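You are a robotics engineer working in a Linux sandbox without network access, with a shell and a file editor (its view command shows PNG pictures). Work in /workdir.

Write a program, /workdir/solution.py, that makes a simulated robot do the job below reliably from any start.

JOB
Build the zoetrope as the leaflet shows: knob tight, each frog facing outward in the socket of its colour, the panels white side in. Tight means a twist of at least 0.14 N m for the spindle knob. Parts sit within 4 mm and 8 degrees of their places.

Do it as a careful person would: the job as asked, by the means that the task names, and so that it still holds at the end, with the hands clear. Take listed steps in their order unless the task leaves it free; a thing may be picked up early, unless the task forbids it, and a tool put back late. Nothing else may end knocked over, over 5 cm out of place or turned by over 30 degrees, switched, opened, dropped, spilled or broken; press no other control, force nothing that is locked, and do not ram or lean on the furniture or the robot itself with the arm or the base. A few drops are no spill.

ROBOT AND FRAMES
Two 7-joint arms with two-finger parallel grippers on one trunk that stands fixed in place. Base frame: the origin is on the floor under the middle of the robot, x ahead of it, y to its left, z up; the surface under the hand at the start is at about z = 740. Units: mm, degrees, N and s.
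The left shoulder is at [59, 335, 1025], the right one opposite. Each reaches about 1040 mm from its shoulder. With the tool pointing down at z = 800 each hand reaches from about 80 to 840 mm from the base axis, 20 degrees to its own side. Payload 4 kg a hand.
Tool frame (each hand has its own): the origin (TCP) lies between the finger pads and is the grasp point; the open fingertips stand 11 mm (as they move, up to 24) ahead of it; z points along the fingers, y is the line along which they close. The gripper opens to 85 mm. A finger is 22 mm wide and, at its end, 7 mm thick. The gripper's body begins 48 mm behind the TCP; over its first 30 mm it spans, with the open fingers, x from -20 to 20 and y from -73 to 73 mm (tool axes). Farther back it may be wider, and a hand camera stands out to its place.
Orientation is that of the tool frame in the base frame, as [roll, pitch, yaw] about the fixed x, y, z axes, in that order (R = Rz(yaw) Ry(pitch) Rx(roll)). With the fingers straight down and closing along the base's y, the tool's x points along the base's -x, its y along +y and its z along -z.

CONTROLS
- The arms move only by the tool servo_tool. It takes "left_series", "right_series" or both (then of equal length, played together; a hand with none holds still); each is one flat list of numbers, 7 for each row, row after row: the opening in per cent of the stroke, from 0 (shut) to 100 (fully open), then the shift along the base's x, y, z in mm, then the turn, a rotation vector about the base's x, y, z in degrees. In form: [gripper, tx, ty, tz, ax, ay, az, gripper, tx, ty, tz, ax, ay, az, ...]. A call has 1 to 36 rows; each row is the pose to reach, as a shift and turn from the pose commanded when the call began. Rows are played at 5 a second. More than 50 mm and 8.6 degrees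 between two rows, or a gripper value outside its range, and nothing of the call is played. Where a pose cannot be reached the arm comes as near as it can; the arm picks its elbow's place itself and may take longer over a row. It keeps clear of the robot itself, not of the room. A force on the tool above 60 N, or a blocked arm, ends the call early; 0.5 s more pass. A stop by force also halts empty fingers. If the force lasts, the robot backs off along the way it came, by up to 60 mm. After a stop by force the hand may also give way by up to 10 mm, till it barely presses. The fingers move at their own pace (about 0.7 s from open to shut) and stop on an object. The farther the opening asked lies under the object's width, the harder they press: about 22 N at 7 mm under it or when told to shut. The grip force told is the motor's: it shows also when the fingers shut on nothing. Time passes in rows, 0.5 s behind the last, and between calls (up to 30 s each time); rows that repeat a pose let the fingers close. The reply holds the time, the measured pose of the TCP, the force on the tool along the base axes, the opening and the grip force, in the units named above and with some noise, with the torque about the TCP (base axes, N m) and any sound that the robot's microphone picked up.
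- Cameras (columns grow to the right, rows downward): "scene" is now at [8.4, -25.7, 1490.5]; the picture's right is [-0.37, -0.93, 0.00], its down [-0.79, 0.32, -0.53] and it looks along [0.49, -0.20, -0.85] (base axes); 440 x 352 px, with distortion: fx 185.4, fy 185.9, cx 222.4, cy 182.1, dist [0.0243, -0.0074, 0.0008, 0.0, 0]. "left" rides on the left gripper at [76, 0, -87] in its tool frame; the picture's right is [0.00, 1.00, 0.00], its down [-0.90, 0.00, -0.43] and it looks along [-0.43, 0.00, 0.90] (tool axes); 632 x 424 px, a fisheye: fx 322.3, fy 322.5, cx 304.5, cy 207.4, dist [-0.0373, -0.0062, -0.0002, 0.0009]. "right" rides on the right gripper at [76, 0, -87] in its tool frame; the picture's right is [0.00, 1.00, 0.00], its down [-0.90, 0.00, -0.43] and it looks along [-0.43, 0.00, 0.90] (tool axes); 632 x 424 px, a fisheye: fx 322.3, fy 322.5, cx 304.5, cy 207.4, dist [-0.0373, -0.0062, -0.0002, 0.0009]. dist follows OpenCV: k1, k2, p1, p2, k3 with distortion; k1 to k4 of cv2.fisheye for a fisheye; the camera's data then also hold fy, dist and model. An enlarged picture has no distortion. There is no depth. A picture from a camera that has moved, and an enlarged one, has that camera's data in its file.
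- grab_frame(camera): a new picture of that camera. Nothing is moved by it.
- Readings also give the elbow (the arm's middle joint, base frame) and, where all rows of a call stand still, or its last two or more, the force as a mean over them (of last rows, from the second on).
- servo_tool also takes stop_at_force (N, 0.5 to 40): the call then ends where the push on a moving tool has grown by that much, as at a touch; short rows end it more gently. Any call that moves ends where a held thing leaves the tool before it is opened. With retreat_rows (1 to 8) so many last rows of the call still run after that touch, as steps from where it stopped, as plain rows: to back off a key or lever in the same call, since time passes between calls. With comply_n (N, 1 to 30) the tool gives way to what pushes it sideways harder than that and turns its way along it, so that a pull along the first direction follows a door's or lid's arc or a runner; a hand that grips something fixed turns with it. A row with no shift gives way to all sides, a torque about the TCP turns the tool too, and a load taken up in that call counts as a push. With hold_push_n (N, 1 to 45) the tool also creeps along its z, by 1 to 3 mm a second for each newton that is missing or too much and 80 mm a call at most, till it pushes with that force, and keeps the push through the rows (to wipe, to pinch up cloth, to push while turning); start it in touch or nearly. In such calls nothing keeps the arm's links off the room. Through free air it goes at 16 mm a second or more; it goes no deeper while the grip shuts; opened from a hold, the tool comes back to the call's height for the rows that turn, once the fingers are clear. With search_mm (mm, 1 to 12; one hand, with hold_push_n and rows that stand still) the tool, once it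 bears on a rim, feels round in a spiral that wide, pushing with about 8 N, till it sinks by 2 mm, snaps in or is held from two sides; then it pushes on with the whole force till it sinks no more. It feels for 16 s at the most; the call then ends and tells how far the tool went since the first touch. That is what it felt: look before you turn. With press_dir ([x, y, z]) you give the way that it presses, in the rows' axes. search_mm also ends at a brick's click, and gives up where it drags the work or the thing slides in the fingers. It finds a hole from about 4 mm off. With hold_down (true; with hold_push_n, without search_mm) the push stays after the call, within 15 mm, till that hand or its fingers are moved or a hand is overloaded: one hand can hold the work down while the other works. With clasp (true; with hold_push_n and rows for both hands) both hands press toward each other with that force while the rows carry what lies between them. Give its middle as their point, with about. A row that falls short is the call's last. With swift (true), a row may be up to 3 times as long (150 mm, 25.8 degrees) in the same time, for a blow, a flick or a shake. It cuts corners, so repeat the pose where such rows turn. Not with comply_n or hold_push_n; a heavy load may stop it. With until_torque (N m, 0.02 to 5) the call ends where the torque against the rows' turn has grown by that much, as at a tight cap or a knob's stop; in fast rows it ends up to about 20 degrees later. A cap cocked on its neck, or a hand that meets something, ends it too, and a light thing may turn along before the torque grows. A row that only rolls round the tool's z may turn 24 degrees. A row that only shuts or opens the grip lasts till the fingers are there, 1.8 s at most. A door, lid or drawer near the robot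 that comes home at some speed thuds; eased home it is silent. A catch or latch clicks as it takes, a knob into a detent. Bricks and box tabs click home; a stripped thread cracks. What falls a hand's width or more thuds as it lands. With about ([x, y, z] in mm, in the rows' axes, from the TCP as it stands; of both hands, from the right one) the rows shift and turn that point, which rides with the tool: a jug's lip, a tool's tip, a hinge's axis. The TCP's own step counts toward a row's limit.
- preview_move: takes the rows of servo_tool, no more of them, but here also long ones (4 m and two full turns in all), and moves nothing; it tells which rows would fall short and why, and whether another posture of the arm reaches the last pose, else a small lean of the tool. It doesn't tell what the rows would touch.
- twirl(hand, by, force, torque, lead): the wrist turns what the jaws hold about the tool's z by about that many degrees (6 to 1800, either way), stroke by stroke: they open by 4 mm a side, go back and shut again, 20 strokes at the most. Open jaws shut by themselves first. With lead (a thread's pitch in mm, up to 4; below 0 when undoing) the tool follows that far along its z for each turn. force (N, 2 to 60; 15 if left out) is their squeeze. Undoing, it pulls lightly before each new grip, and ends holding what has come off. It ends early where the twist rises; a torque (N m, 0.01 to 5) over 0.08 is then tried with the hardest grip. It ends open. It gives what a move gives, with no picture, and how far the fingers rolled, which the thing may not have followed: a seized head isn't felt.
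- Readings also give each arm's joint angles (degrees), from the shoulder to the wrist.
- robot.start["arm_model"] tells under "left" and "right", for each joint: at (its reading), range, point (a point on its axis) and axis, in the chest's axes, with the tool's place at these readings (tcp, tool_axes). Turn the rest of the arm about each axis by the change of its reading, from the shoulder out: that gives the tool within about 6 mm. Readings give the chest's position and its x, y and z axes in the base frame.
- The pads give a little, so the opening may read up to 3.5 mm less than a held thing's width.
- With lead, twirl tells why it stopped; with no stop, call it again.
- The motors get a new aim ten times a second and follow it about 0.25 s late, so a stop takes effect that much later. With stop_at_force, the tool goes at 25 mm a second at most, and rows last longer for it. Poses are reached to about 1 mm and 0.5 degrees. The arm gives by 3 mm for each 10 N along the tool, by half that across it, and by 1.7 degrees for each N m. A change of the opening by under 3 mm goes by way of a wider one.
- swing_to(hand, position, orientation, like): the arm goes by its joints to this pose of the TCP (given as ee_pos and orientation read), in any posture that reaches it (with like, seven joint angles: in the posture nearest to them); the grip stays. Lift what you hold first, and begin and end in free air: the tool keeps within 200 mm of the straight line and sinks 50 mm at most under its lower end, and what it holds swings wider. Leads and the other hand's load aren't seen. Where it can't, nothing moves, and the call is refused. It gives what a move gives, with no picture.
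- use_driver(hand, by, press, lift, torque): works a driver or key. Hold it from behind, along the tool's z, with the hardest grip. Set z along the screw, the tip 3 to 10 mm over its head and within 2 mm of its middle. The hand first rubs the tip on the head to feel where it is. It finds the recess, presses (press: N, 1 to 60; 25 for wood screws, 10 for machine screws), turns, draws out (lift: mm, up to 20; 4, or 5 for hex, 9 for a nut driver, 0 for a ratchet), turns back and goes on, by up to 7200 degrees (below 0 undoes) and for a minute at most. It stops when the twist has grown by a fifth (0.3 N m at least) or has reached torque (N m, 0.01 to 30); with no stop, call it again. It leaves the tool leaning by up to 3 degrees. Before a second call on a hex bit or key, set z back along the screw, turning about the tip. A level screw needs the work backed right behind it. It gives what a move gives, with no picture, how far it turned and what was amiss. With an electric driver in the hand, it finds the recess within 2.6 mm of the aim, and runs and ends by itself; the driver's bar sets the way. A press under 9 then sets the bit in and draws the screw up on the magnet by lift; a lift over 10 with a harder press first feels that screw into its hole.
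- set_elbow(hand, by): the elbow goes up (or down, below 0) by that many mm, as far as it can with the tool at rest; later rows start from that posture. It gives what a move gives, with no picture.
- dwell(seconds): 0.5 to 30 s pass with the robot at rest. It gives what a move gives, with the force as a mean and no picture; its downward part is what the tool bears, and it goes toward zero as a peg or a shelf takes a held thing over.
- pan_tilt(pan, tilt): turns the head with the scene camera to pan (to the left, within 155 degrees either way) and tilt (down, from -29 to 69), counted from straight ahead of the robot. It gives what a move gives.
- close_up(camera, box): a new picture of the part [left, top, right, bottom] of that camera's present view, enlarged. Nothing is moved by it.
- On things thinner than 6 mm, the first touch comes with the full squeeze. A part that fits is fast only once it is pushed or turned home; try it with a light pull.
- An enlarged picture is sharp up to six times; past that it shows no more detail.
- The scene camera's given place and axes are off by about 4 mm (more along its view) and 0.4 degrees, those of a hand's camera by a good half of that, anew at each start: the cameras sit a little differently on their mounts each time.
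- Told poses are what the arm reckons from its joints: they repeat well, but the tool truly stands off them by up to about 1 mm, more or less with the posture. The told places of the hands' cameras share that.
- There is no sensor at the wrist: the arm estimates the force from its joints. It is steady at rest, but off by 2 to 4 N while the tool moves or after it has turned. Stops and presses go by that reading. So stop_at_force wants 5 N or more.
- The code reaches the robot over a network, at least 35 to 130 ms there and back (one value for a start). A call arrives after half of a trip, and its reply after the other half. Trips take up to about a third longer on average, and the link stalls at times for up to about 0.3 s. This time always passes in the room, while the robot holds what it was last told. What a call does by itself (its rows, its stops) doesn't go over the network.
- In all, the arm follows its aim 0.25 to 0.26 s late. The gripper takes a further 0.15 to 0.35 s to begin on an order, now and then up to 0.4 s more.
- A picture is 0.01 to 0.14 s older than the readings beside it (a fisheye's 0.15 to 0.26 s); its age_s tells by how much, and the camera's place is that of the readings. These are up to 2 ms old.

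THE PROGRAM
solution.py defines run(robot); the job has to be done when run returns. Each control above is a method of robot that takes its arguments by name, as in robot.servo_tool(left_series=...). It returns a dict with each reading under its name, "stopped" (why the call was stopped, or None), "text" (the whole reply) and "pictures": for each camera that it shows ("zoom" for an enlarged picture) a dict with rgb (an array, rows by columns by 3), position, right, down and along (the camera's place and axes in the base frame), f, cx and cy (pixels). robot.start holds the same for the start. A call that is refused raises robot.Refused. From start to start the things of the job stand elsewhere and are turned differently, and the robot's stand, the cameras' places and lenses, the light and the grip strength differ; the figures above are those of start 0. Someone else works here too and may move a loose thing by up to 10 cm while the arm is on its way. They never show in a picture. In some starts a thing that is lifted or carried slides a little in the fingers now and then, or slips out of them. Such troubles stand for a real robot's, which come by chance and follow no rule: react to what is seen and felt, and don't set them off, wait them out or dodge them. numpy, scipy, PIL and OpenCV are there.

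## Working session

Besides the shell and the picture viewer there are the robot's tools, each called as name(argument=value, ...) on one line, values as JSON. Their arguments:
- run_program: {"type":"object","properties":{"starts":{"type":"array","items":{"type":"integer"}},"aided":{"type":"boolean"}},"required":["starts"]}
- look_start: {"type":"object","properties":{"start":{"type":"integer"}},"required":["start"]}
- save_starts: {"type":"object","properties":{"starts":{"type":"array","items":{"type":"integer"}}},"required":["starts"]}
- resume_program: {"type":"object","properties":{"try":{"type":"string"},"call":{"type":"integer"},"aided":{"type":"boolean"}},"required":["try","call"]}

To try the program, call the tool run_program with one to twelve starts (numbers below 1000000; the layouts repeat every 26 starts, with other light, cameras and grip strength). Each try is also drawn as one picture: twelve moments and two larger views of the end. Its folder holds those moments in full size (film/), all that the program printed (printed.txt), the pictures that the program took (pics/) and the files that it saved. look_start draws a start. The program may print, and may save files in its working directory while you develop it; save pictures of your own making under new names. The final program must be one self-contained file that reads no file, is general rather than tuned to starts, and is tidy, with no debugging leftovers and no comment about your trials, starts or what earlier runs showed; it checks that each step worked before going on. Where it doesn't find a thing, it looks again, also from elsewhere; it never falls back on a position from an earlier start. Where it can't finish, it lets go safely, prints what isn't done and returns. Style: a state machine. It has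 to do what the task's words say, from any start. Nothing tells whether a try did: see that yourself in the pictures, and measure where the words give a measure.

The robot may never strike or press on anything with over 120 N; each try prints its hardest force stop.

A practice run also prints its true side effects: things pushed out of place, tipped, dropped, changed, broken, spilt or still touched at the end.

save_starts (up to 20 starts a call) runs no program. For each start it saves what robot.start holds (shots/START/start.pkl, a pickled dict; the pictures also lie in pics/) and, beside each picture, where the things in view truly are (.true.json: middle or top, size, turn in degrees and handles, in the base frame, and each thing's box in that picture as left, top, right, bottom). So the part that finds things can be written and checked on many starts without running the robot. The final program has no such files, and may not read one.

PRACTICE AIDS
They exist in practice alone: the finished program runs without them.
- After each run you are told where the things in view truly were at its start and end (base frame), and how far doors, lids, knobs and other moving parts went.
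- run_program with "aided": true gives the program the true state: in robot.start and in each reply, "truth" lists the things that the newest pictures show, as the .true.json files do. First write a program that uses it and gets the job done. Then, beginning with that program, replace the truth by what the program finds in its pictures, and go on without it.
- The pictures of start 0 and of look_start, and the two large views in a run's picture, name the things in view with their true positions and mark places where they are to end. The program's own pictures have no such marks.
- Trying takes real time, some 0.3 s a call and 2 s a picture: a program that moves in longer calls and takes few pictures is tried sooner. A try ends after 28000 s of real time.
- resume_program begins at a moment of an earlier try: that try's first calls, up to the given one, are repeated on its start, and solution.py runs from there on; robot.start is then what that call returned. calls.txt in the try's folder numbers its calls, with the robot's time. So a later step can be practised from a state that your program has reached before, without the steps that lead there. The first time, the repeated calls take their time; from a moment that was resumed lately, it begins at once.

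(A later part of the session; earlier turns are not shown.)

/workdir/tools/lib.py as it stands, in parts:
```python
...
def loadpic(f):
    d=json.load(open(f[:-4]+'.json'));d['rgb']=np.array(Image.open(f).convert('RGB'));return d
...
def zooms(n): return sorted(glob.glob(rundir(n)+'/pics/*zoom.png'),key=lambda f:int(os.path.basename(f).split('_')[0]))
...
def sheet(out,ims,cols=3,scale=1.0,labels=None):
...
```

```bash
cd /workdir; ls runs | tail -1; grep -v close_up runs/010*/printed.txt | sed 's/ q\[[^]]*\]//; s/servo r//' | cut -c1-500; python3 - <<'E'
import sys; sys.path.insert(0,'tools')
from lib import *
Z=zooms(10)
sheet('a',[loadpic(f)['rgb'] for f in Z],6,.45)
E
```

```text
010_start8
  #1 grab_frame left z-1
  #2 grab_frame right z-1
  #3 grab_frame scene z-1
  #4 t50.9 w5  [407.1,-211.3,928.1] [-179.5,-0.4,89.6] F[0.0,0.9,-0.6] T-0.31 w60.5/0.0  
  #5 t51.8 w5  [407.1,-211.3,928.2] [-179.5,-0.4,89.6] F[-0.1,0.9,-0.6] T-0.29 w60.5/0.1  
  #6 t52.8 w6  [407.9,-211.8,928.0] [-179.5,-0.4,89.6] F[-0.6,0.9,-0.6] T-0.3 w60.5/0.0  
  #7 t53.8 w7  [407.9,-211.7,928.1] [-179.5,-0.4,89.6] F[-0.7,0.9,-0.6] T-0.3 w60.5/0.0  
  #8 t54.7 w7  [407.9,-211.7,928.1] [-179.5,-0.4,89.6] F[-0.8,0.9,-0.6] T-0.31 w60.5/0.0  
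  #9 t55.7 w8  [407.9,-211.7,928.1] [-179.5,-0.4,89.6] F[-0.8,0.8,-0.6] T-0.3 w60.5/0.0  
  #10 t56.6 w10  [407.9,-211.7,928.1] [-179.5,-0.4,89.6] F[-0.8,0.8,-0.5] T-0.3 w60.5/0.0  
  #11 t57.6 w11  [407.9,-211.7,928.1] [-179.5,-0.4,89.6] F[-0.8,0.8,-0.5] T-0.34 w60.5/0.1  
  #12 t58.6 w11  [407.9,-211.7,928.1] [-179.5,-0.4,89.6] F[-0.8,0.8,-0.5] T-0.34 w60.5/0.0  
  #13 t59.8 w12  [407.1,-211.4,928.1] [-179.5,-0.4,89.6] F[-0.7,0.9,-0.7] T-0.27 w60.5/0.1  
  #14 t60.7 w13  [407.1,-211.5,928.1] [-179.5,-0.4,89.6] F[-0.7,0.8,-0.7] T-0.25 w60.5/0.1  
  #15 t61.7 w14  [407.5,-210.3,928.1] [-179.5,-0.4,89.6] F[-0.9,0.8,-0.7] T-0.3 w60.5/0.1  
  #16 t62.6 w15  [407.5,-210.3,928.1] [-179.5,-0.4,89.6] F[-0.8,0.8,-0.7] T-0.28 w60.5/0.0  
  #17 t63.6 w16  [407.5,-210.3,928.1] [-179.5,-0.4,89.6] F[-0.8,0.8,-0.7] T-0.3 w60.5/0.0  
  #18 t64.6 w17  [407.5,-210.3,928.1] [-179.5,-0.4,89.6] F[-0.8,0.8,-0.7] T-0.31 w60.5/0.2  
  #19 t65.5 w18  [407.5,-210.3,928.1] [-179.5,-0.4,89.6] F[-0.8,0.8,-0.7] T-0.31 w60.5/0.1  
  #20 t66.7 w19  [407.5,-210.2,928.4] [-179.5,-0.4,89.6] F[-0.7,1.2,0.5] T-0.1 w60.5/0.0  
  #21 t67.9 w20  [407.5,-210.1,928.3] [-179.5,-0.4,89.6] F[-0.5,1.4,0.2] T-0.15 w60.5/0.1  
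  #22 t69.1 w21  [407.4,-210.0,928.3] [-179.5,-0.4,89.6] F[-0.5,1.3,-0.1] T-0.13 w60.5/0.0  
  #23 t70.2 w22  [407.5,-209.7,928.2] [-179.5,-0.4,89.6] F[-0.8,0.8,-0.3] T-0.18 w60.5/0.0  
  #24 t71.4 w22  [407.4,-209.7,928.3] [-179.5,-0.4,89.6] F[-0.3,0.5,-0.1] T-0.13 w60.5/0.1  
  #25 t72.6 w23  [407.3,-209.6,928.2] [-179.5,-0.4,89.6] F[-0.7,0.6,-0.1] T-0.11 w60.5/0.1  
  #26 t76.3 w26  [581.1,-392.3,781.7] [179.9,0.2,90.1] F[-0.5,-0.2,0.6] T-0.11 w50.4/0.1  
  #27 t78.5 w28  [581.1,-392.4,781.5] [179.9,0.2,90.1] F[-0.3,0.0,0.5] T-0.09 w28.0/31.0  
  #28 t82.7 w34  [406.8,-211.0,856.6] [-179.9,0.0,90.1] F[0.3,0.3,-0.6] T-0.29 w28.0/30.9  
knob [ 406.7 -210.7  826.1]
  #30 t84.2 w37  [406.5,-210.6,851.4] [180.0,0.0,90.1] F[-0.5,0.0,-0.2] T0.01 w28.0/30.8 {'stop_at_force': 6} {'stopped': "stopped in row 4 (right hand): the force on the tool changed by as much as was asked; the commanded pose now lies on the row's line,as far along as the tool got",'stopped in row 4 (right hand)': "the force on the tool changed by as much as was asked; the commanded pose now lies on the row's line,as far along as the tool got"}
knob [ 406.4 -210.3  820.9]
  #32 t134.4 w95 twirl r [406.8,-210.8,850.4] [179.8,-0.1,-90.1] F[-1.5,-0.3,0.7] T0.09 w41.7/0.0 {'by': 720,'lead': 1.0,'torque': 0.2} {'fingers rolled': 720.0,'strokes': 5}
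knob [ 406.7 -211.2  819.9]
: [206.8, -213.0, 1401.1]
chest position: [-0.1, -0.1, 1024.7]
chest axes: [[1.0, 0.0, 0.0], [0.0, 1.0, 0.0], [0.0, 0.0, 1.0]]
 None
  #34 t193.7 w167 twirl r [407.1,-210.5,849.3] [179.3,-0.2,-90.6] F[-0.5,-0.4,-0.7] T0.02 w41.7/0.1 {'by': 720,'lead': 1.0,'torque': 0.2} {'fingers rolled': 720.0,'strokes': 6}
knob [ 406.8 -210.9  818.8]
: [209.1, -212.1, 1400.0]
chest position: [-0.1, -0.1, 1024.7]
chest axes: [[1.0, 0.0, 0.0], [0.0, 1.0, 0.0], [0.0, 0.0, 1.0]]
 None
  #36 t253.8 w239 twirl r [407.3,-210.7,848.4] [178.8,-0.5,-90.8] F[-0.3,-0.1,0.5] T0.09 w42.0/0.0 {'by': 720,'lead': 1.0,'torque': 0.2} {'fingers rolled': 720.0,'strokes': 6}
knob [ 406.7 -211.3  817.9]
: [211.1, -208.9, 1398.0]
chest position: [-0.1, -0.1, 1024.7]
chest axes: [[1.0, 0.0, 0.0], [0.0, 1.0, 0.0], [0.0, 0.0, 1.0]]
 None
  #38 t283.5 w279 twirl r [407.2,-210.9,848.3] [179.3,-1.4,-140.3] F[1.6,2.0,-1.0] T0.09 w42.0/0.1 {'by': 720,'lead': 1.0,'torque': 0.2} {'stopped': 'the twist at the wrist rose to the torque asked for','fingers rolled': 252.0,'strokes': 4}
knob [ 406.2 -211.3  817.8]
: [202.8, -168.9, 1386.3]
chest position: [-0.1, -0.1, 1024.7]
chest axes: [[1.0, 0.0, 0.0], [0.0, 1.0, 0.0], [0.0, 0.0, 1.0]]
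 the twist at the wrist rose to the torque asked for
                                                                                                                                                                                                                                                                                                                                                                                                                                                                                                                    
```

View /workdir/pics/a.png

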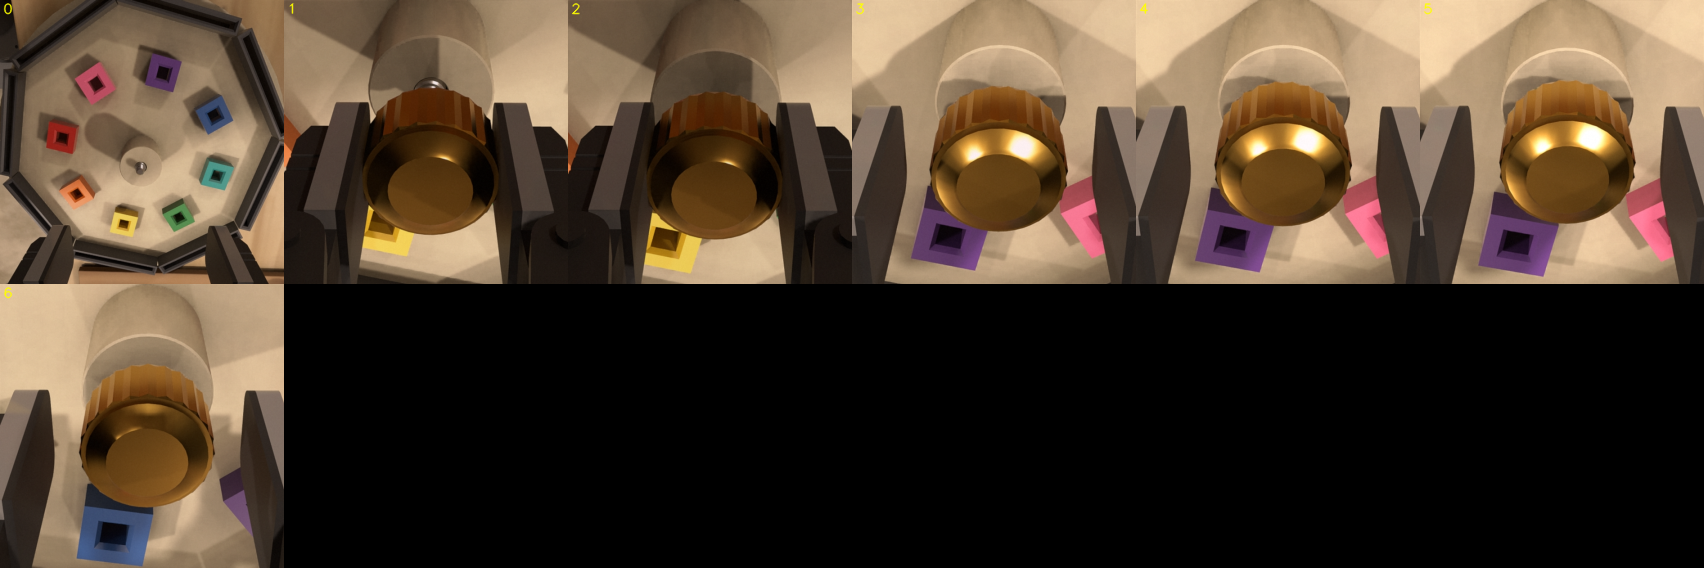

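```bash
cd /workdir && ls -la . src tools runs && cat src/00_head.py src/10_geometry.py
```

```text
.:
total 68
drwxr-xr-x  9 agent agent  4096 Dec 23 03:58 .
drwxr-xr-x 22 root  root   4096 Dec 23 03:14 ..
drwxr-xr-x  2 agent agent  4096 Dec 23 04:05 __pycache__
drwxr-xr-x  2 agent agent  4096 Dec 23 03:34 pics
drwxr-xr-x 13 agent agent  4096 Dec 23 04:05 runs
drwxr-xr-x 28 agent agent  4096 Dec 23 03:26 shots
-rw-r--r--  1 agent agent 28019 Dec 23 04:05 solution.py
drwxr-xr-x  2 agent agent  4096 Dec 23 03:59 src
drwxr-xr-x  3 agent agent  4096 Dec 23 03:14 start0
drwxr-xr-x  2 agent agent  4096 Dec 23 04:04 tools

runs:
total 52
drwxr-xr-x 13 agent agent 4096 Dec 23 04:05 .
drwxr-xr-x  9 agent agent 4096 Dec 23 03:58 ..
drwxr-xr-x  3 agent agent 4096 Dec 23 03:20 002_start1
drwxr-xr-x  4 agent agent 4096 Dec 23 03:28 004_start1
drwxr-xr-x  4 agent agent 4096 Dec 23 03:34 005_start1
drwxr-xr-x  4 agent agent 4096 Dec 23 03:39 006_start8
drwxr-xr-x  4 agent agent 4096 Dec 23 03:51 007_start8
drwxr-xr-x  4 agent agent 4096 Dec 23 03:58 008_start0
drwxr-xr-x  4 agent agent 4096 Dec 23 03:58 008_start1
drwxr-xr-x  4 agent agent 4096 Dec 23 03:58 008_start5
drwxr-xr-x  4 agent agent 4096 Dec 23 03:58 008_start9
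drwxr-xr-x  4 agent agent 4096 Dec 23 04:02 009_start8
drwxr-xr-x  4 agent agent 4096 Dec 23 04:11 010_start8

src:
total 44
drwxr-xr-x 2 agent agent  4096 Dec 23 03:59 .
drwxr-xr-x 9 agent agent  4096 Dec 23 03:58 ..
-rw-r--r-- 1 agent agent   184 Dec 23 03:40 00_head.py
-rw-r--r-- 1 agent agent 10317 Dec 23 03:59 10_geometry.py
-rw-r--r-- 1 agent agent  9875 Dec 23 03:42 20_robot.py
-rw-r--r-- 1 agent agent  2141 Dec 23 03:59 30_parts.py
-rw-r--r-- 1 agent agent  1429 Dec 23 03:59 40_vision.py

tools:
total 76
drwxr-xr-x 2 agent agent 4096 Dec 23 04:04 .
drwxr-xr-x 9 agent agent 4096 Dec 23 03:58 ..
-rw-r--r-- 1 agent agent 3107 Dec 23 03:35 base.py
-rw-r--r-- 1 agent agent  196 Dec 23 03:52 cal8.pkl
-rw-r--r-- 1 agent agent  293 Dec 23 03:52 cal8f.pkl
-rw-r--r-- 1 agent agent 2966 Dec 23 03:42 debug.py
-rwxr-xr-x 1 agent agent  214 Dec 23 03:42 exp.sh
-rw-r--r-- 1 agent agent 1624 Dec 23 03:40 fit1.py
-rw-r--r-- 1 agent agent 1901 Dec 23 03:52 fit2.py
-rw-r--r-- 1 agent agent 1276 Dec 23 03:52 fit3.py
-rw-r--r-- 1 agent agent 3900 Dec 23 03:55 fit4.py
-rw-r--r-- 1 agent agent  853 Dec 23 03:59 fit5.py
-rw-r--r-- 1 agent agent  840 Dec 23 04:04 fit6.py
-rw-r--r-- 1 agent agent  937 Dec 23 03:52 g1.py
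-rw-r--r-- 1 agent agent 1156 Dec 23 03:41 kin.py
-rw-r--r-- 1 agent agent 1428 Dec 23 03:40 lib.py
-rw-r--r-- 1 agent agent  780 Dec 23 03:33 mont.py
-rw-r--r-- 1 agent agent  357 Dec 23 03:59 t1.py
-rw-r--r-- 1 agent agent 1007 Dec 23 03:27 truth.py
"""Builds the zoetrope: platter on the spindle, knob tight, eight frogs, eight panels."""

import itertools

import cv2
import numpy as np
from scipy.spatial.transform import Rotation
# --------------------------------------------------------------------------
# Frames, cameras and edge fitting
# --------------------------------------------------------------------------

EX, EY, UP = np.eye(3)


def unit(v):
    v = np.asarray(v, float)
    return v / (np.linalg.norm(v, axis=-1, keepdims=True) + 1e-12)


def norm(v):
    return float(np.linalg.norm(v))


def wrap(angle, period=360.0):
    return (angle + period / 2) % period - period / 2


def heading(v):
    return float(np.degrees(np.arctan2(v[1], v[0])))


def level(angle):
    """The level unit vector with this heading."""
    return np.array([np.cos(np.radians(angle)), np.sin(np.radians(angle)), 0.0])


def angle_between(a, b):
    return float(np.degrees(np.arccos(np.clip(unit(a) @ unit(b), -1, 1))))


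def turn(vector):
    """The rotation matrix of a rotation vector in degrees."""
    return cv2.Rodrigues(np.radians(np.asarray(vector, float)))[0]


def turn_vector(matrix):
    return Rotation.from_matrix(matrix).as_rotvec(degrees=True)


class Pose:
    """A rigid transform: axes R (as columns) and origin p."""

    def __init__(self, R=None, p=(0, 0, 0)):
        self.R = np.eye(3) if R is None else np.asarray(R, float)
        self.p = np.array(p, float)

    @staticmethod
    def upright(p, yaw=0.0):
        return Pose(turn(UP * yaw), p)

    def __matmul__(self, other):
        return Pose(self.R @ other.R, self.R @ other.p + self.p)

    def __call__(self, points):
        return np.asarray(points, float) @ self.R.T + self.p

    def inv(self):
        return Pose(self.R.T, -self.R.T @ self.p)

    def shifted(self, by):
        """Shifted in the parent's axes."""
        return Pose(self.R, self.p + by)

    def nudged(self, step):
        """Shifted by step[:3] and turned by step[3:] in its own axes."""
        return self @ Pose(turn(step[3:6]), step[:3])

    def gap(self, other):
        """Distance and angle to another pose."""
        return norm(self.p - other.p), norm(turn_vector(self.R.T @ other.R))

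    @property
    def yaw(self):
        return heading(self.R[:, 0])

    @property
    def tilt(self):
        return angle_between(self.R[:, 2], UP)


def told_camera(picture):
    axes = np.stack([picture["right"], picture["down"], picture["along"]], 1)
    return Pose(Rotation.from_matrix(axes).as_matrix(), picture["position"])


class View:
    """A picture together with the camera that took it."""

    def __init__(self, picture, mount_error=Pose()):
        self.rgb = np.ascontiguousarray(picture["rgb"][..., :3], np.uint8)
        self.told = told_camera(picture)
        self.pose = self.told @ mount_error
        self.focal = np.array([picture["f"], picture.get("fy", picture["f"])], float)
        self.centre = np.array([picture["cx"], picture["cy"]], float)
        self.model = picture.get("model")
        self.dist = np.asarray(picture.get("dist", np.zeros(5)), float)
        self.size = np.array(self.rgb.shape[1::-1])
        self.smooth = cv2.GaussianBlur(self.rgb.astype(np.float32), (0, 0), 0.8)

    def _spread(self, angle):
        """Distance from the picture's centre, over f, of a ray at this angle."""
        k = self.dist
        if self.model == "fisheye":
            a2 = angle * angle
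            return angle * (1 + a2 * (k[0] + a2 * (k[1] + a2 * (k[2] + a2 * k[3]))))
        r = np.tan(np.minimum(angle, 1.1 if self.model else 1.55))
        return r * (1 + r * r * (k[0] + r * r * k[1]))

    def project(self, points):
        q = (np.asarray(points, float) - self.pose.p) @ self.pose.R
        side = np.hypot(q[..., 0], q[..., 1]) + 1e-9
        scale = self._spread(np.arctan2(side, q[..., 2])) / side
        return q[..., :2] * scale[..., None] * self.focal + self.centre

    def rays(self, pixels):
        q = (np.asarray(pixels, float) - self.centre) / self.focal
        r = np.hypot(q[..., 0], q[..., 1]) + 1e-9
        if self.model:
            table = np.linspace(0, 1.4 if self.model == "fisheye" else 1.1, 600)
            angle = np.interp(r, self._spread(table), table)
        else:
            angle = np.arctan(r)
        local = np.concatenate([q * (np.sin(angle) / r)[..., None], np.cos(angle)[..., None]], -1)
        return local @ self.pose.R.T

    def on_level(self, pixels, z):
        """Where the rays of these pixels meet the level plane at height z."""
        rays = self.rays(pixels)
        return self.pose.p + rays * ((z - self.pose.p[2]) / rays[..., 2])[..., None]

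    def scale(self, point):
        """Pixels per mm near a point."""
        side = unit(np.cross(np.asarray(point) - self.pose.p, self.pose.R[:, 1]))
        return norm(self.project(point + side) - self.project(point))

    def shows(self, pixels, margin=3):
        return np.all((pixels >= margin) & (pixels <= self.size - 1 - margin), -1)

    def sample(self, pixels, image=None):
        image = self.smooth if image is None else image
        pixels = np.asarray(pixels, np.float32)
        count = pixels[..., 0].size
        padded = np.zeros((count // 1000 + 1, 1000, 2), np.float32)
        padded.reshape(-1, 2)[:count] = pixels.reshape(-1, 2)
        values = cv2.remap(image, padded, None, cv2.INTER_LINEAR, borderMode=cv2.BORDER_REPLICATE)
        return values.reshape((-1,) + image.shape[2:])[:count].reshape(pixels.shape[:-1] + image.shape[2:])


def segment(a, b, count, trim=0.12):
    """Points along a line and their tangents, as an array of n by 2 by 3."""
    a, b = np.asarray(a, float), np.asarray(b, float)
    points = a + np.linspace(trim, 1 - trim, count)[:, None] * (b - a)
    return np.stack([points, np.broadcast_to(unit(b - a), points.shape)], 1)


def rectangle(half_x, half_y, z, count_x, count_y):
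    corners = [(half_x, -half_y, z), (half_x, half_y, z), (-half_x, half_y, z), (-half_x, -half_y, z)]
    return np.concatenate([segment(corners[i], corners[(i + 1) % 4], count_x if i % 2 else count_y)
                           for i in range(4)])


def arc(radius, z, count, middle=0.0, span=360.0):
    a = np.radians(middle + span * ((np.arange(count) + 0.5) / count - 0.5))
    points = np.stack([radius * np.cos(a), radius * np.sin(a), np.full(count, float(z))], 1)
    return np.stack([points, np.stack([-np.sin(a), np.cos(a), 0 * a], 1)], 1)


def placed(pose, edges):
    return np.stack([pose(edges[:, 0]), edges[:, 1] @ pose.R.T], 1)


def find_edges(view, edges, reach, floor=2.5):
    """Looks across each model edge, up to reach pixels, for a step in colour.

    Returns the pixels found, the edges' normals and which edges were found.
    """
    at = view.project(edges[:, 0])
    along = unit(view.project(edges[:, 0] + 0.2 * edges[:, 1]) - at)
    normal = along[:, ::-1] * [1, -1]
    steps = np.arange(-np.ceil(reach) - 1.5, np.ceil(reach) + 1.75, 0.5)
    lanes = np.array([-2.0, -1.0, 0.0, 1.0, 2.0])
    grid = (at[:, None, None] + steps[None, :, None, None] * normal[:, None, None]
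            + lanes[None, None, :, None] * along[:, None, None])
    profile = view.sample(grid).mean(2)
    slope = np.linalg.norm(profile[:, 2:] - profile[:, :-2], axis=2)
    inner, offsets = slope[:, 1:-1], steps[2:-2]
    peaks = (inner >= slope[:, :-2]) & (inner >= slope[:, 2:]) & (inner > floor)
    merit = peaks * np.sqrt(inner) * np.exp(-0.7 * (offsets / reach) ** 2)
    rows, best = np.arange(len(at)), merit.argmax(1)
    before, peak, after = (slope[rows, best + i] for i in range(3))
    shift = offsets[best] + np.clip(0.25 * (after - before) / (2 * peak - before - after + 1e-6), -0.5, 0.5)
    found = (merit[rows, best] > 0) & view.shows(at, 3 + reach)
    return at + shift[:, None] * normal, normal, found


def solve(residuals, start, rounds=4, soft=None, prior=None):
    """Gauss-Newton fit. Residuals past soft count less; prior holds values near zero."""
    x = np.array(start, float)
    stiffness = np.zeros(len(x)) if prior is None else np.asarray(prior, float) ** 2
    for _ in range(rounds):
        r = residuals(x)
        J = np.stack([(residuals(x + 0.02 * e) - r) / 0.02 for e in np.eye(len(x))], 1)
        weight = np.ones(len(r)) if soft is None else 1 / (1 + (r / soft) ** 2) ** 1.5
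        normal = J.T @ (J * weight[:, None]) + np.diag(stiffness + 1e-6)
        step = np.linalg.solve(normal, -J.T @ (r * weight) - stiffness * x)
        x += step
        if np.abs(step).max() < 0.003:
            break
    return x


def fit_edges(views, model, start, reaches, prior=None):
    """Fits the values x of model(x, view), a set of edges, to the views.

    reaches are the search widths in mm, from coarse to fine. Returns the
    values and the share of the model's edges that lie on edges in the views.
    """
    x = np.array(start, float)
    share = 0.0
    for reach in reaches:
        matches, shown = [], 0
        for view in views:
            edges = model(x, view)
            scale = view.scale(edges[:, 0].mean(0))
            matches.append((view, scale) + find_edges(view, edges, max(2.0, reach * scale)))
            shown += view.shows(view.project(edges[:, 0]), 3 + reach * scale).sum()

        def residuals(values):
            return np.concatenate([
                ((view.project(model(values, view)[ok, 0]) - pixels[ok]) * normal[ok]).sum(1) / scale
                for view, scale, pixels, normal, ok in matches])

        if sum(match[4].sum() for match in matches) < 2 * len(x) + 2:
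            return x, 0.0
        grain = 0.7 / min(match[1] for match in matches)
        x = solve(residuals, x, 4, max(grain, reach * 0.4), prior)
        share = float((np.abs(residuals(x)) < max(0.3, grain)).sum() / max(shown, 1))
    return x, share


LEVEL = (0, 0, 30, 30, 30, 0)
FREE = (0.02,) * 6


def fit_pose(views, edges, pose, reaches, prior=FREE):
    """Refines the pose of a rigid thing. edges(pose, view) gives its edges in its own frame.

    prior tells how firmly each of the six freedoms is held at the given pose.
    """
    step, share = np.zeros(6), 0.0
    for reach in reaches:
        own = {view: edges(pose.nudged(step), view) for view in views}
        seen = [view for view in views if len(own[view])]
        if not seen:
            return pose, 0.0
        step, share = fit_edges(seen, lambda x, view: placed(pose.nudged(x), own[view]), step, [reach], prior)
    return pose.nudged(step), share
```

```bash
cd /workdir && cat src/20_robot.py src/30_parts.py src/40_vision.py
```

```text
# --------------------------------------------------------------------------
# The robot: arms, grippers and cameras
# --------------------------------------------------------------------------

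SIDES = ("left", "right")
STROKE = 85.0
LENS = np.array([76.0, 0.0, -87.0])


class Setback(Exception):
    """A step did not work; the state machine looks again and repeats it."""


def fingers_down(yaw, pitch=0.0):
    """Tool axes with the camera side at this heading; pitch lowers the camera side."""
    return turn(UP * yaw) @ np.diag([1.0, -1.0, -1.0]) @ turn(-EY * pitch)


def tip_ahead(width):
    """How far the fingertips stand ahead of the TCP at this opening."""
    return np.sqrt(57.15 ** 2 - (width / 2 - 5) ** 2) - 32.4


def eased(count):
    """Fractions of a move for so many rows, gentle at both ends."""
    t = np.arange(1, count + 1) / count
    return t if count < 4 else t - 0.35 * np.sin(2 * np.pi * t) / (2 * np.pi)


class Camera:
    """One of the three cameras, with the correction found for its mount."""

    def __init__(self, rig, name):
        self.rig, self.name = rig, name
        self.error = Pose()
        self.lens = View(rig.robot.start["pictures"][name]) if name in rig.robot.start["pictures"] else self.frame()

    def frame(self):
        self.lens = View(self.rig.robot.grab_frame(camera=self.name)["pictures"][self.name], self.error)
        return self.lens

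    def zoom(self, point, radius):
        """A close-up of the ball with this centre and radius."""
        if self.name in SIDES:
            arm = self.rig.arms[self.name]
            self.lens.told = arm.pose @ arm.mount
        self.lens.pose = self.lens.told @ self.error
        middle = np.clip(self.lens.project(point), 12, self.lens.size - 13)
        half = max(10.0, radius * self.lens.scale(np.asarray(point, float)))
        box = np.r_[np.maximum(middle - half, 0), np.minimum(middle + half, self.lens.size)]
        reply = self.rig.robot.close_up(camera=self.name, box=[int(round(b)) for b in box])
        return View(reply["pictures"]["zoom"], self.error)


class Arm:
    """One arm: its readings, its reach and its moves."""

    def __init__(self, rig, side):
        self.rig, self.side = rig, side
        self.sign = 1.0 if side == "left" else -1.0
        model = rig.robot.start["arm_model"][side]
        joints = np.array(model["point"])
        self.shoulder = np.r_[joints[0, :2], joints[1, 2]] + rig.reading["chest position"]
        self.upper, self.fore = norm(joints[3] - joints[1]), norm(joints[5] - joints[3])
        self.hand = norm(model["tcp"] - joints[5])
        self.opening = min(STROKE, self.width)
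        self.camera = Camera(rig, side)
        self.mount = self.pose.inv() @ self.camera.lens.told

    def _read(self, name):
        return np.array(self.rig.reading[f"{self.side}_{name}"], float)

    @property
    def pose(self):
        axes = Rotation.from_euler("xyz", self._read("orientation"), degrees=True).as_matrix()
        return Pose(axes, self._read("ee_pos"))

    @property
    def width(self):
        return float(self._read("grip_width"))

    @property
    def force(self):
        return self._read("contact_force")

    @property
    def torque(self):
        return self._read("torque")

    @property
    def joints(self):
        return self._read("joint angles")

    # Kinematics, with the small sideways offsets of the links left out.

    def postures(self, pose, swivels):
        """Joint angles that reach a pose, for each swing of the elbow from straight up."""
        wrist = pose.p - self.hand * pose.R[:, 2] - self.shoulder
        span = np.clip(norm(wrist), 120.0, self.upper + self.fore - 0.1)
        out = unit(wrist)
        side = unit(np.cross(UP, out))
        along = (span ** 2 + self.upper ** 2 - self.fore ** 2) / (2 * span)
        a = np.radians(np.asarray(swivels, float))[:, None]
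        elbow = out * along + np.sqrt(self.upper ** 2 - along ** 2) * (
            np.cos(a) * np.cross(out, side) + np.sin(a) * side)
        links = [UP + 0 * elbow, unit(elbow), unit(out * span - elbow), pose.R[:, 2] + 0 * elbow]
        hinges = [EY] + [unit(np.cross(links[i], links[i + 1])) for i in range(3)] + [-pose.R[:, 1]]
        angles = np.zeros((len(elbow), 7))
        for i in range(4):
            sine = (np.cross(hinges[i], hinges[i + 1]) * links[i]).sum(-1)
            angles[:, 2 * i] = np.arctan2(sine, (hinges[i] * hinges[i + 1]).sum(-1))
        for i in range(3):
            angles[:, 2 * i + 1] = np.arccos(np.clip((links[i] * links[i + 1]).sum(-1), -1, 1))
        return np.degrees(angles) * [-self.sign, 1, self.sign, 1, self.sign, 1, self.sign]

    def best_posture(self, pose):
        """The easiest joint angles for a pose, and the room they leave (below 0: out of reach)."""
        swivels = np.arange(-60.0, 61.0, 15.0)
        q = self.postures(pose, swivels)
        span = norm(pose.p - self.hand * pose.R[:, 2] - self.shoulder)
        room = np.min([120 - q[:, 1], 141 - q[:, 3], 114 - q[:, 5], q[:, 5] - 12,
                       (150 - abs(q[:, 4])) / 2, (165 - abs(q[:, 0])) / 2, (165 - abs(q[:, 2])) / 2,
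                       np.full(len(q), (self.upper + self.fore - 4 - span) / 2)], 0)
        best = np.argmax(np.minimum(room, 20) - 0.12 * abs(swivels))
        return q[best], float(room[best])

    def room(self, *poses):
        return min(self.best_posture(pose)[1] for pose in poses)

    def wrist_angle(self, pose):
        return float(self.postures(pose, [0.0])[0, 6])

    def leg(self, start, end, wrist):
        """The way between two poses that keeps the last joint in its range.

        Returns the pose as a function of the fraction done, and the angle turned.
        """
        lean = angle_between(start.R[:, 2], end.R[:, 2]) * unit(np.cross(start.R[:, 2], end.R[:, 2]))
        roll = turn_vector((turn(lean) @ start.R).T @ end.R)[2]

        def at(t):
            return Pose(turn(lean * t) @ start.R @ turn(UP * roll * t), start.p + t * (end.p - start.p))

        if start.gap(end)[0] > 25 or abs(roll) > 6:
            for t in np.linspace(0, 1, 9):
                wrist += wrap(self.wrist_angle(at(t)) - wrist)
            if abs(wrist) > (181 if abs(roll) > 20 else 200):
                roll -= 360 * np.sign(wrist) * self.sign
                wrist -= 360 * np.sign(wrist)
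        return at, np.hypot(norm(lean), roll), wrist

    # Moves.

    def play(self, poses, origin=None, openings=None, **options):
        """One servo call through these poses; origin is the pose taken as commanded now."""
        origin = origin or self.pose
        openings = openings or [self.opening] * len(poses)
        self.opening = openings[-1]
        series = []
        for pose, opening in zip(poses, openings):
            series += [np.clip(100 * opening / STROKE, 0, 100), *(pose.p - origin.p), *turn_vector(pose.R @ origin.R.T)]
        return self.rig.call("servo_tool", **{f"{self.side}_series": [float(v) for v in series]}, **options)

    def move(self, *targets, pace=36.0, rest=1):
        """Goes through free air along straight legs; pace is the mean mm per row."""
        origin = start = self.pose
        wrist, poses = self.joints[6], []
        for target in targets:
            at, angle, wrist = self.leg(start, target, wrist)
            count = int(np.ceil(max(norm(target.p - start.p) / pace, angle / 6.2, 1)))
            poses += [at(t) for t in eased(count)]
            start = target
        poses += [start] * rest
        for batch in np.array_split(np.arange(len(poses)), -(-len(poses) // 21)):
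            reply = self.play([poses[i] for i in batch], origin)
            if reply["stopped"]:
                raise Setback(f"the {self.side} arm was stopped: {reply['stopped']}")
            origin = poses[batch[-1]]
        distance, angle = self.pose.gap(start)
        if distance > 4 or angle > 2.5:
            raise Setback(f"the {self.side} arm fell short by {distance:.0f} mm and {angle:.0f} degrees")

    def settle(self, target, within=0.3):
        """Takes out what is left of the error after a move."""
        for _ in range(3):
            distance, angle = self.pose.gap(target)
            if distance < within and angle < 0.35:
                break
            self.move(target, pace=10.0)

    def shift(self, by, pace=10.0, rest=0, **options):
        """A straight move, counted from the commanded pose, that may end in touch."""
        count = int(np.clip(np.ceil(norm(by) / pace), 1, 36 - rest))
        fractions = list(np.arange(1, count + 1) / count) + [1.0] * rest
        return self.play([self.pose.shifted(np.asarray(by) * t) for t in fractions], **options)

    def grip(self, *openings, rest=3):
        """Takes the fingers through these openings with the tool at rest."""
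        openings = list(openings) + [openings[-1]] * rest
        return self.play([self.pose] * len(openings), openings=openings)

    def viewpoint(self, point, yaw, distance, pitch=0.0, aside=14.0):
        """The tool pose that shows a point at this distance, aside degrees off the tool's z."""
        axes = fingers_down(yaw, pitch)
        sight = np.array([-np.sin(np.radians(aside)), 0.0, np.cos(np.radians(aside))])
        return Pose(axes, np.asarray(point, float) - axes @ (LENS + distance * sight))


class Rig:
    """The robot with its latest readings."""

    def __init__(self, robot):
        self.robot = robot
        self.reading = dict(robot.start)
        self.arms = {}
        for side in SIDES:
            self.arms[side] = Arm(self, side)
        self.head = Camera(self, "scene")

    def call(self, control, **arguments):
        reply = getattr(self.robot, control)(**arguments)
        self.reading.update(reply)
        return reply

    def other(self, arm):
        return self.arms["left" if arm.side == "right" else "right"]
# --------------------------------------------------------------------------
# The parts' shapes, in mm, each in its own frame with z up
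# --------------------------------------------------------------------------

COLOURS = ("red", "orange", "yellow", "green", "teal", "blue", "purple", "pink")
STATIONS = [Pose.upright((0, 0, 0), 45 * k) for k in range(8)]

FOOT_RADIUS, COLLAR_TOP, SPINDLE_TOP = 87.0, 32.0, 82.0
PLATTER_RADIUS, PLATTER_FLOOR = 119.0, 6.0
HUB_RADIUS, HUB_TOP = 16.0, 40.0
SOCKET_RING, SOCKET_HALF, SOCKET_TOP = 66.0, 10.85, 17.0
SLOT_RING, SLOT_HALF, SLOT_TOP = 106.0, (5.3, 41.3), 22.0

SOCKET_EDGES = placed(Pose(p=EX * SOCKET_RING), np.concatenate([
    rectangle(SOCKET_HALF, SOCKET_HALF, SOCKET_TOP, 6, 6), rectangle(5.75, 5.75, SOCKET_TOP, 3, 3)]))
SLOT_EDGES = placed(Pose(p=EX * SLOT_RING), rectangle(*SLOT_HALF, SLOT_TOP, 2, 12))
PLATTER_EDGES = np.concatenate(
    [placed(station, edges) for station in STATIONS for edges in (SOCKET_EDGES, SLOT_EDGES)])


def flanks(radius, low, high, bearing, count):
    """The two sides of an upright cylinder seen from this bearing."""
    return np.concatenate([segment(level(bearing + side) * radius + UP * low,
                                   level(bearing + side) * radius + UP * high, count) for side in (90, -90)])


def foot_edges(pose, view):
    bearing = heading(pose.inv()(view.pose.p))
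    return np.concatenate([arc(FOOT_RADIUS, 15, 40, bearing + 180, 220), arc(22.7, COLLAR_TOP, 30, bearing, 240),
                           flanks(3.95, COLLAR_TOP, 72, bearing, 10), arc(2.0, SPINDLE_TOP, 10)])


def finger_edges(side, width):
    """The edges of one finger's pad, in the tool frame, as the hand camera sees them."""
    tip, inner = tip_ahead(width), width / 2
    lines = [((11, 6.5, -6), (11, 6.5, -37.4), 10), ((9.7, 0.8, -1.65), (9.7, 5.7, -1.65), 8),
             ((4, 0, 0), (-4, 0, 0), 6), ((-11, 0, -7), (-11, 0, -24), 10),
             ((11, 2.3, -37.45), (11, 5.7, -37.45), 3)]
    return np.concatenate([segment(*((np.add(end, (0, inner, tip)) * (1, side, 1)) for end in (a, b)), count)
                           for a, b, count in lines])
# --------------------------------------------------------------------------
# Finding things in pictures
# --------------------------------------------------------------------------

def mount_error(view, tool, width):
    """The hand camera's offset from its told place, from how it sees the open fingers."""
    view.pose = view.told
    edges = np.concatenate([finger_edges(side, width) for side in (-1, 1)])
    tip, inner = tip_ahead(width), width / 2
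    outline = np.array([(11, 6.5, -6), (11, 6.5, -10), (9.7, 4.5, -1.65), (9.7, 2, -1.65), (4, 0, 0), (-2, 0, 0),
                        (-11, 0, -8), (-11, 0, -14), (-11, 0, -20)]) + (0, inner, tip)
    core = np.array([4.0, inner, tip - 18])
    shifts = np.array(list(itertools.product(np.arange(-6, 6.1, 0.75), repeat=3)))
    brightness = np.log(view.smooth.sum(2) + 30)
    contrast = 0
    for side in (-1, 1):
        at = view.project(tool(outline * (1, side, 1) + shifts[:, None]))
        inward = 2.5 * unit(view.project(tool(core * (1, side, 1) + shifts[:, None])) - at)
        step = view.sample(at - inward, brightness) - view.sample(at + inward, brightness)
        contrast = contrast + np.clip(step, -0.5, 0.8).sum(1)
    start = tool @ Pose(p=shifts[np.argmax(contrast)])
    seen, share = fit_pose([view], lambda *_: edges, start, (1.2, 0.8, 0.6), (0.01, 0.01, 0.01, 0.5, 0.5, 0.5))
    return view.told.inv() @ tool @ seen.inv() @ view.told, share
```

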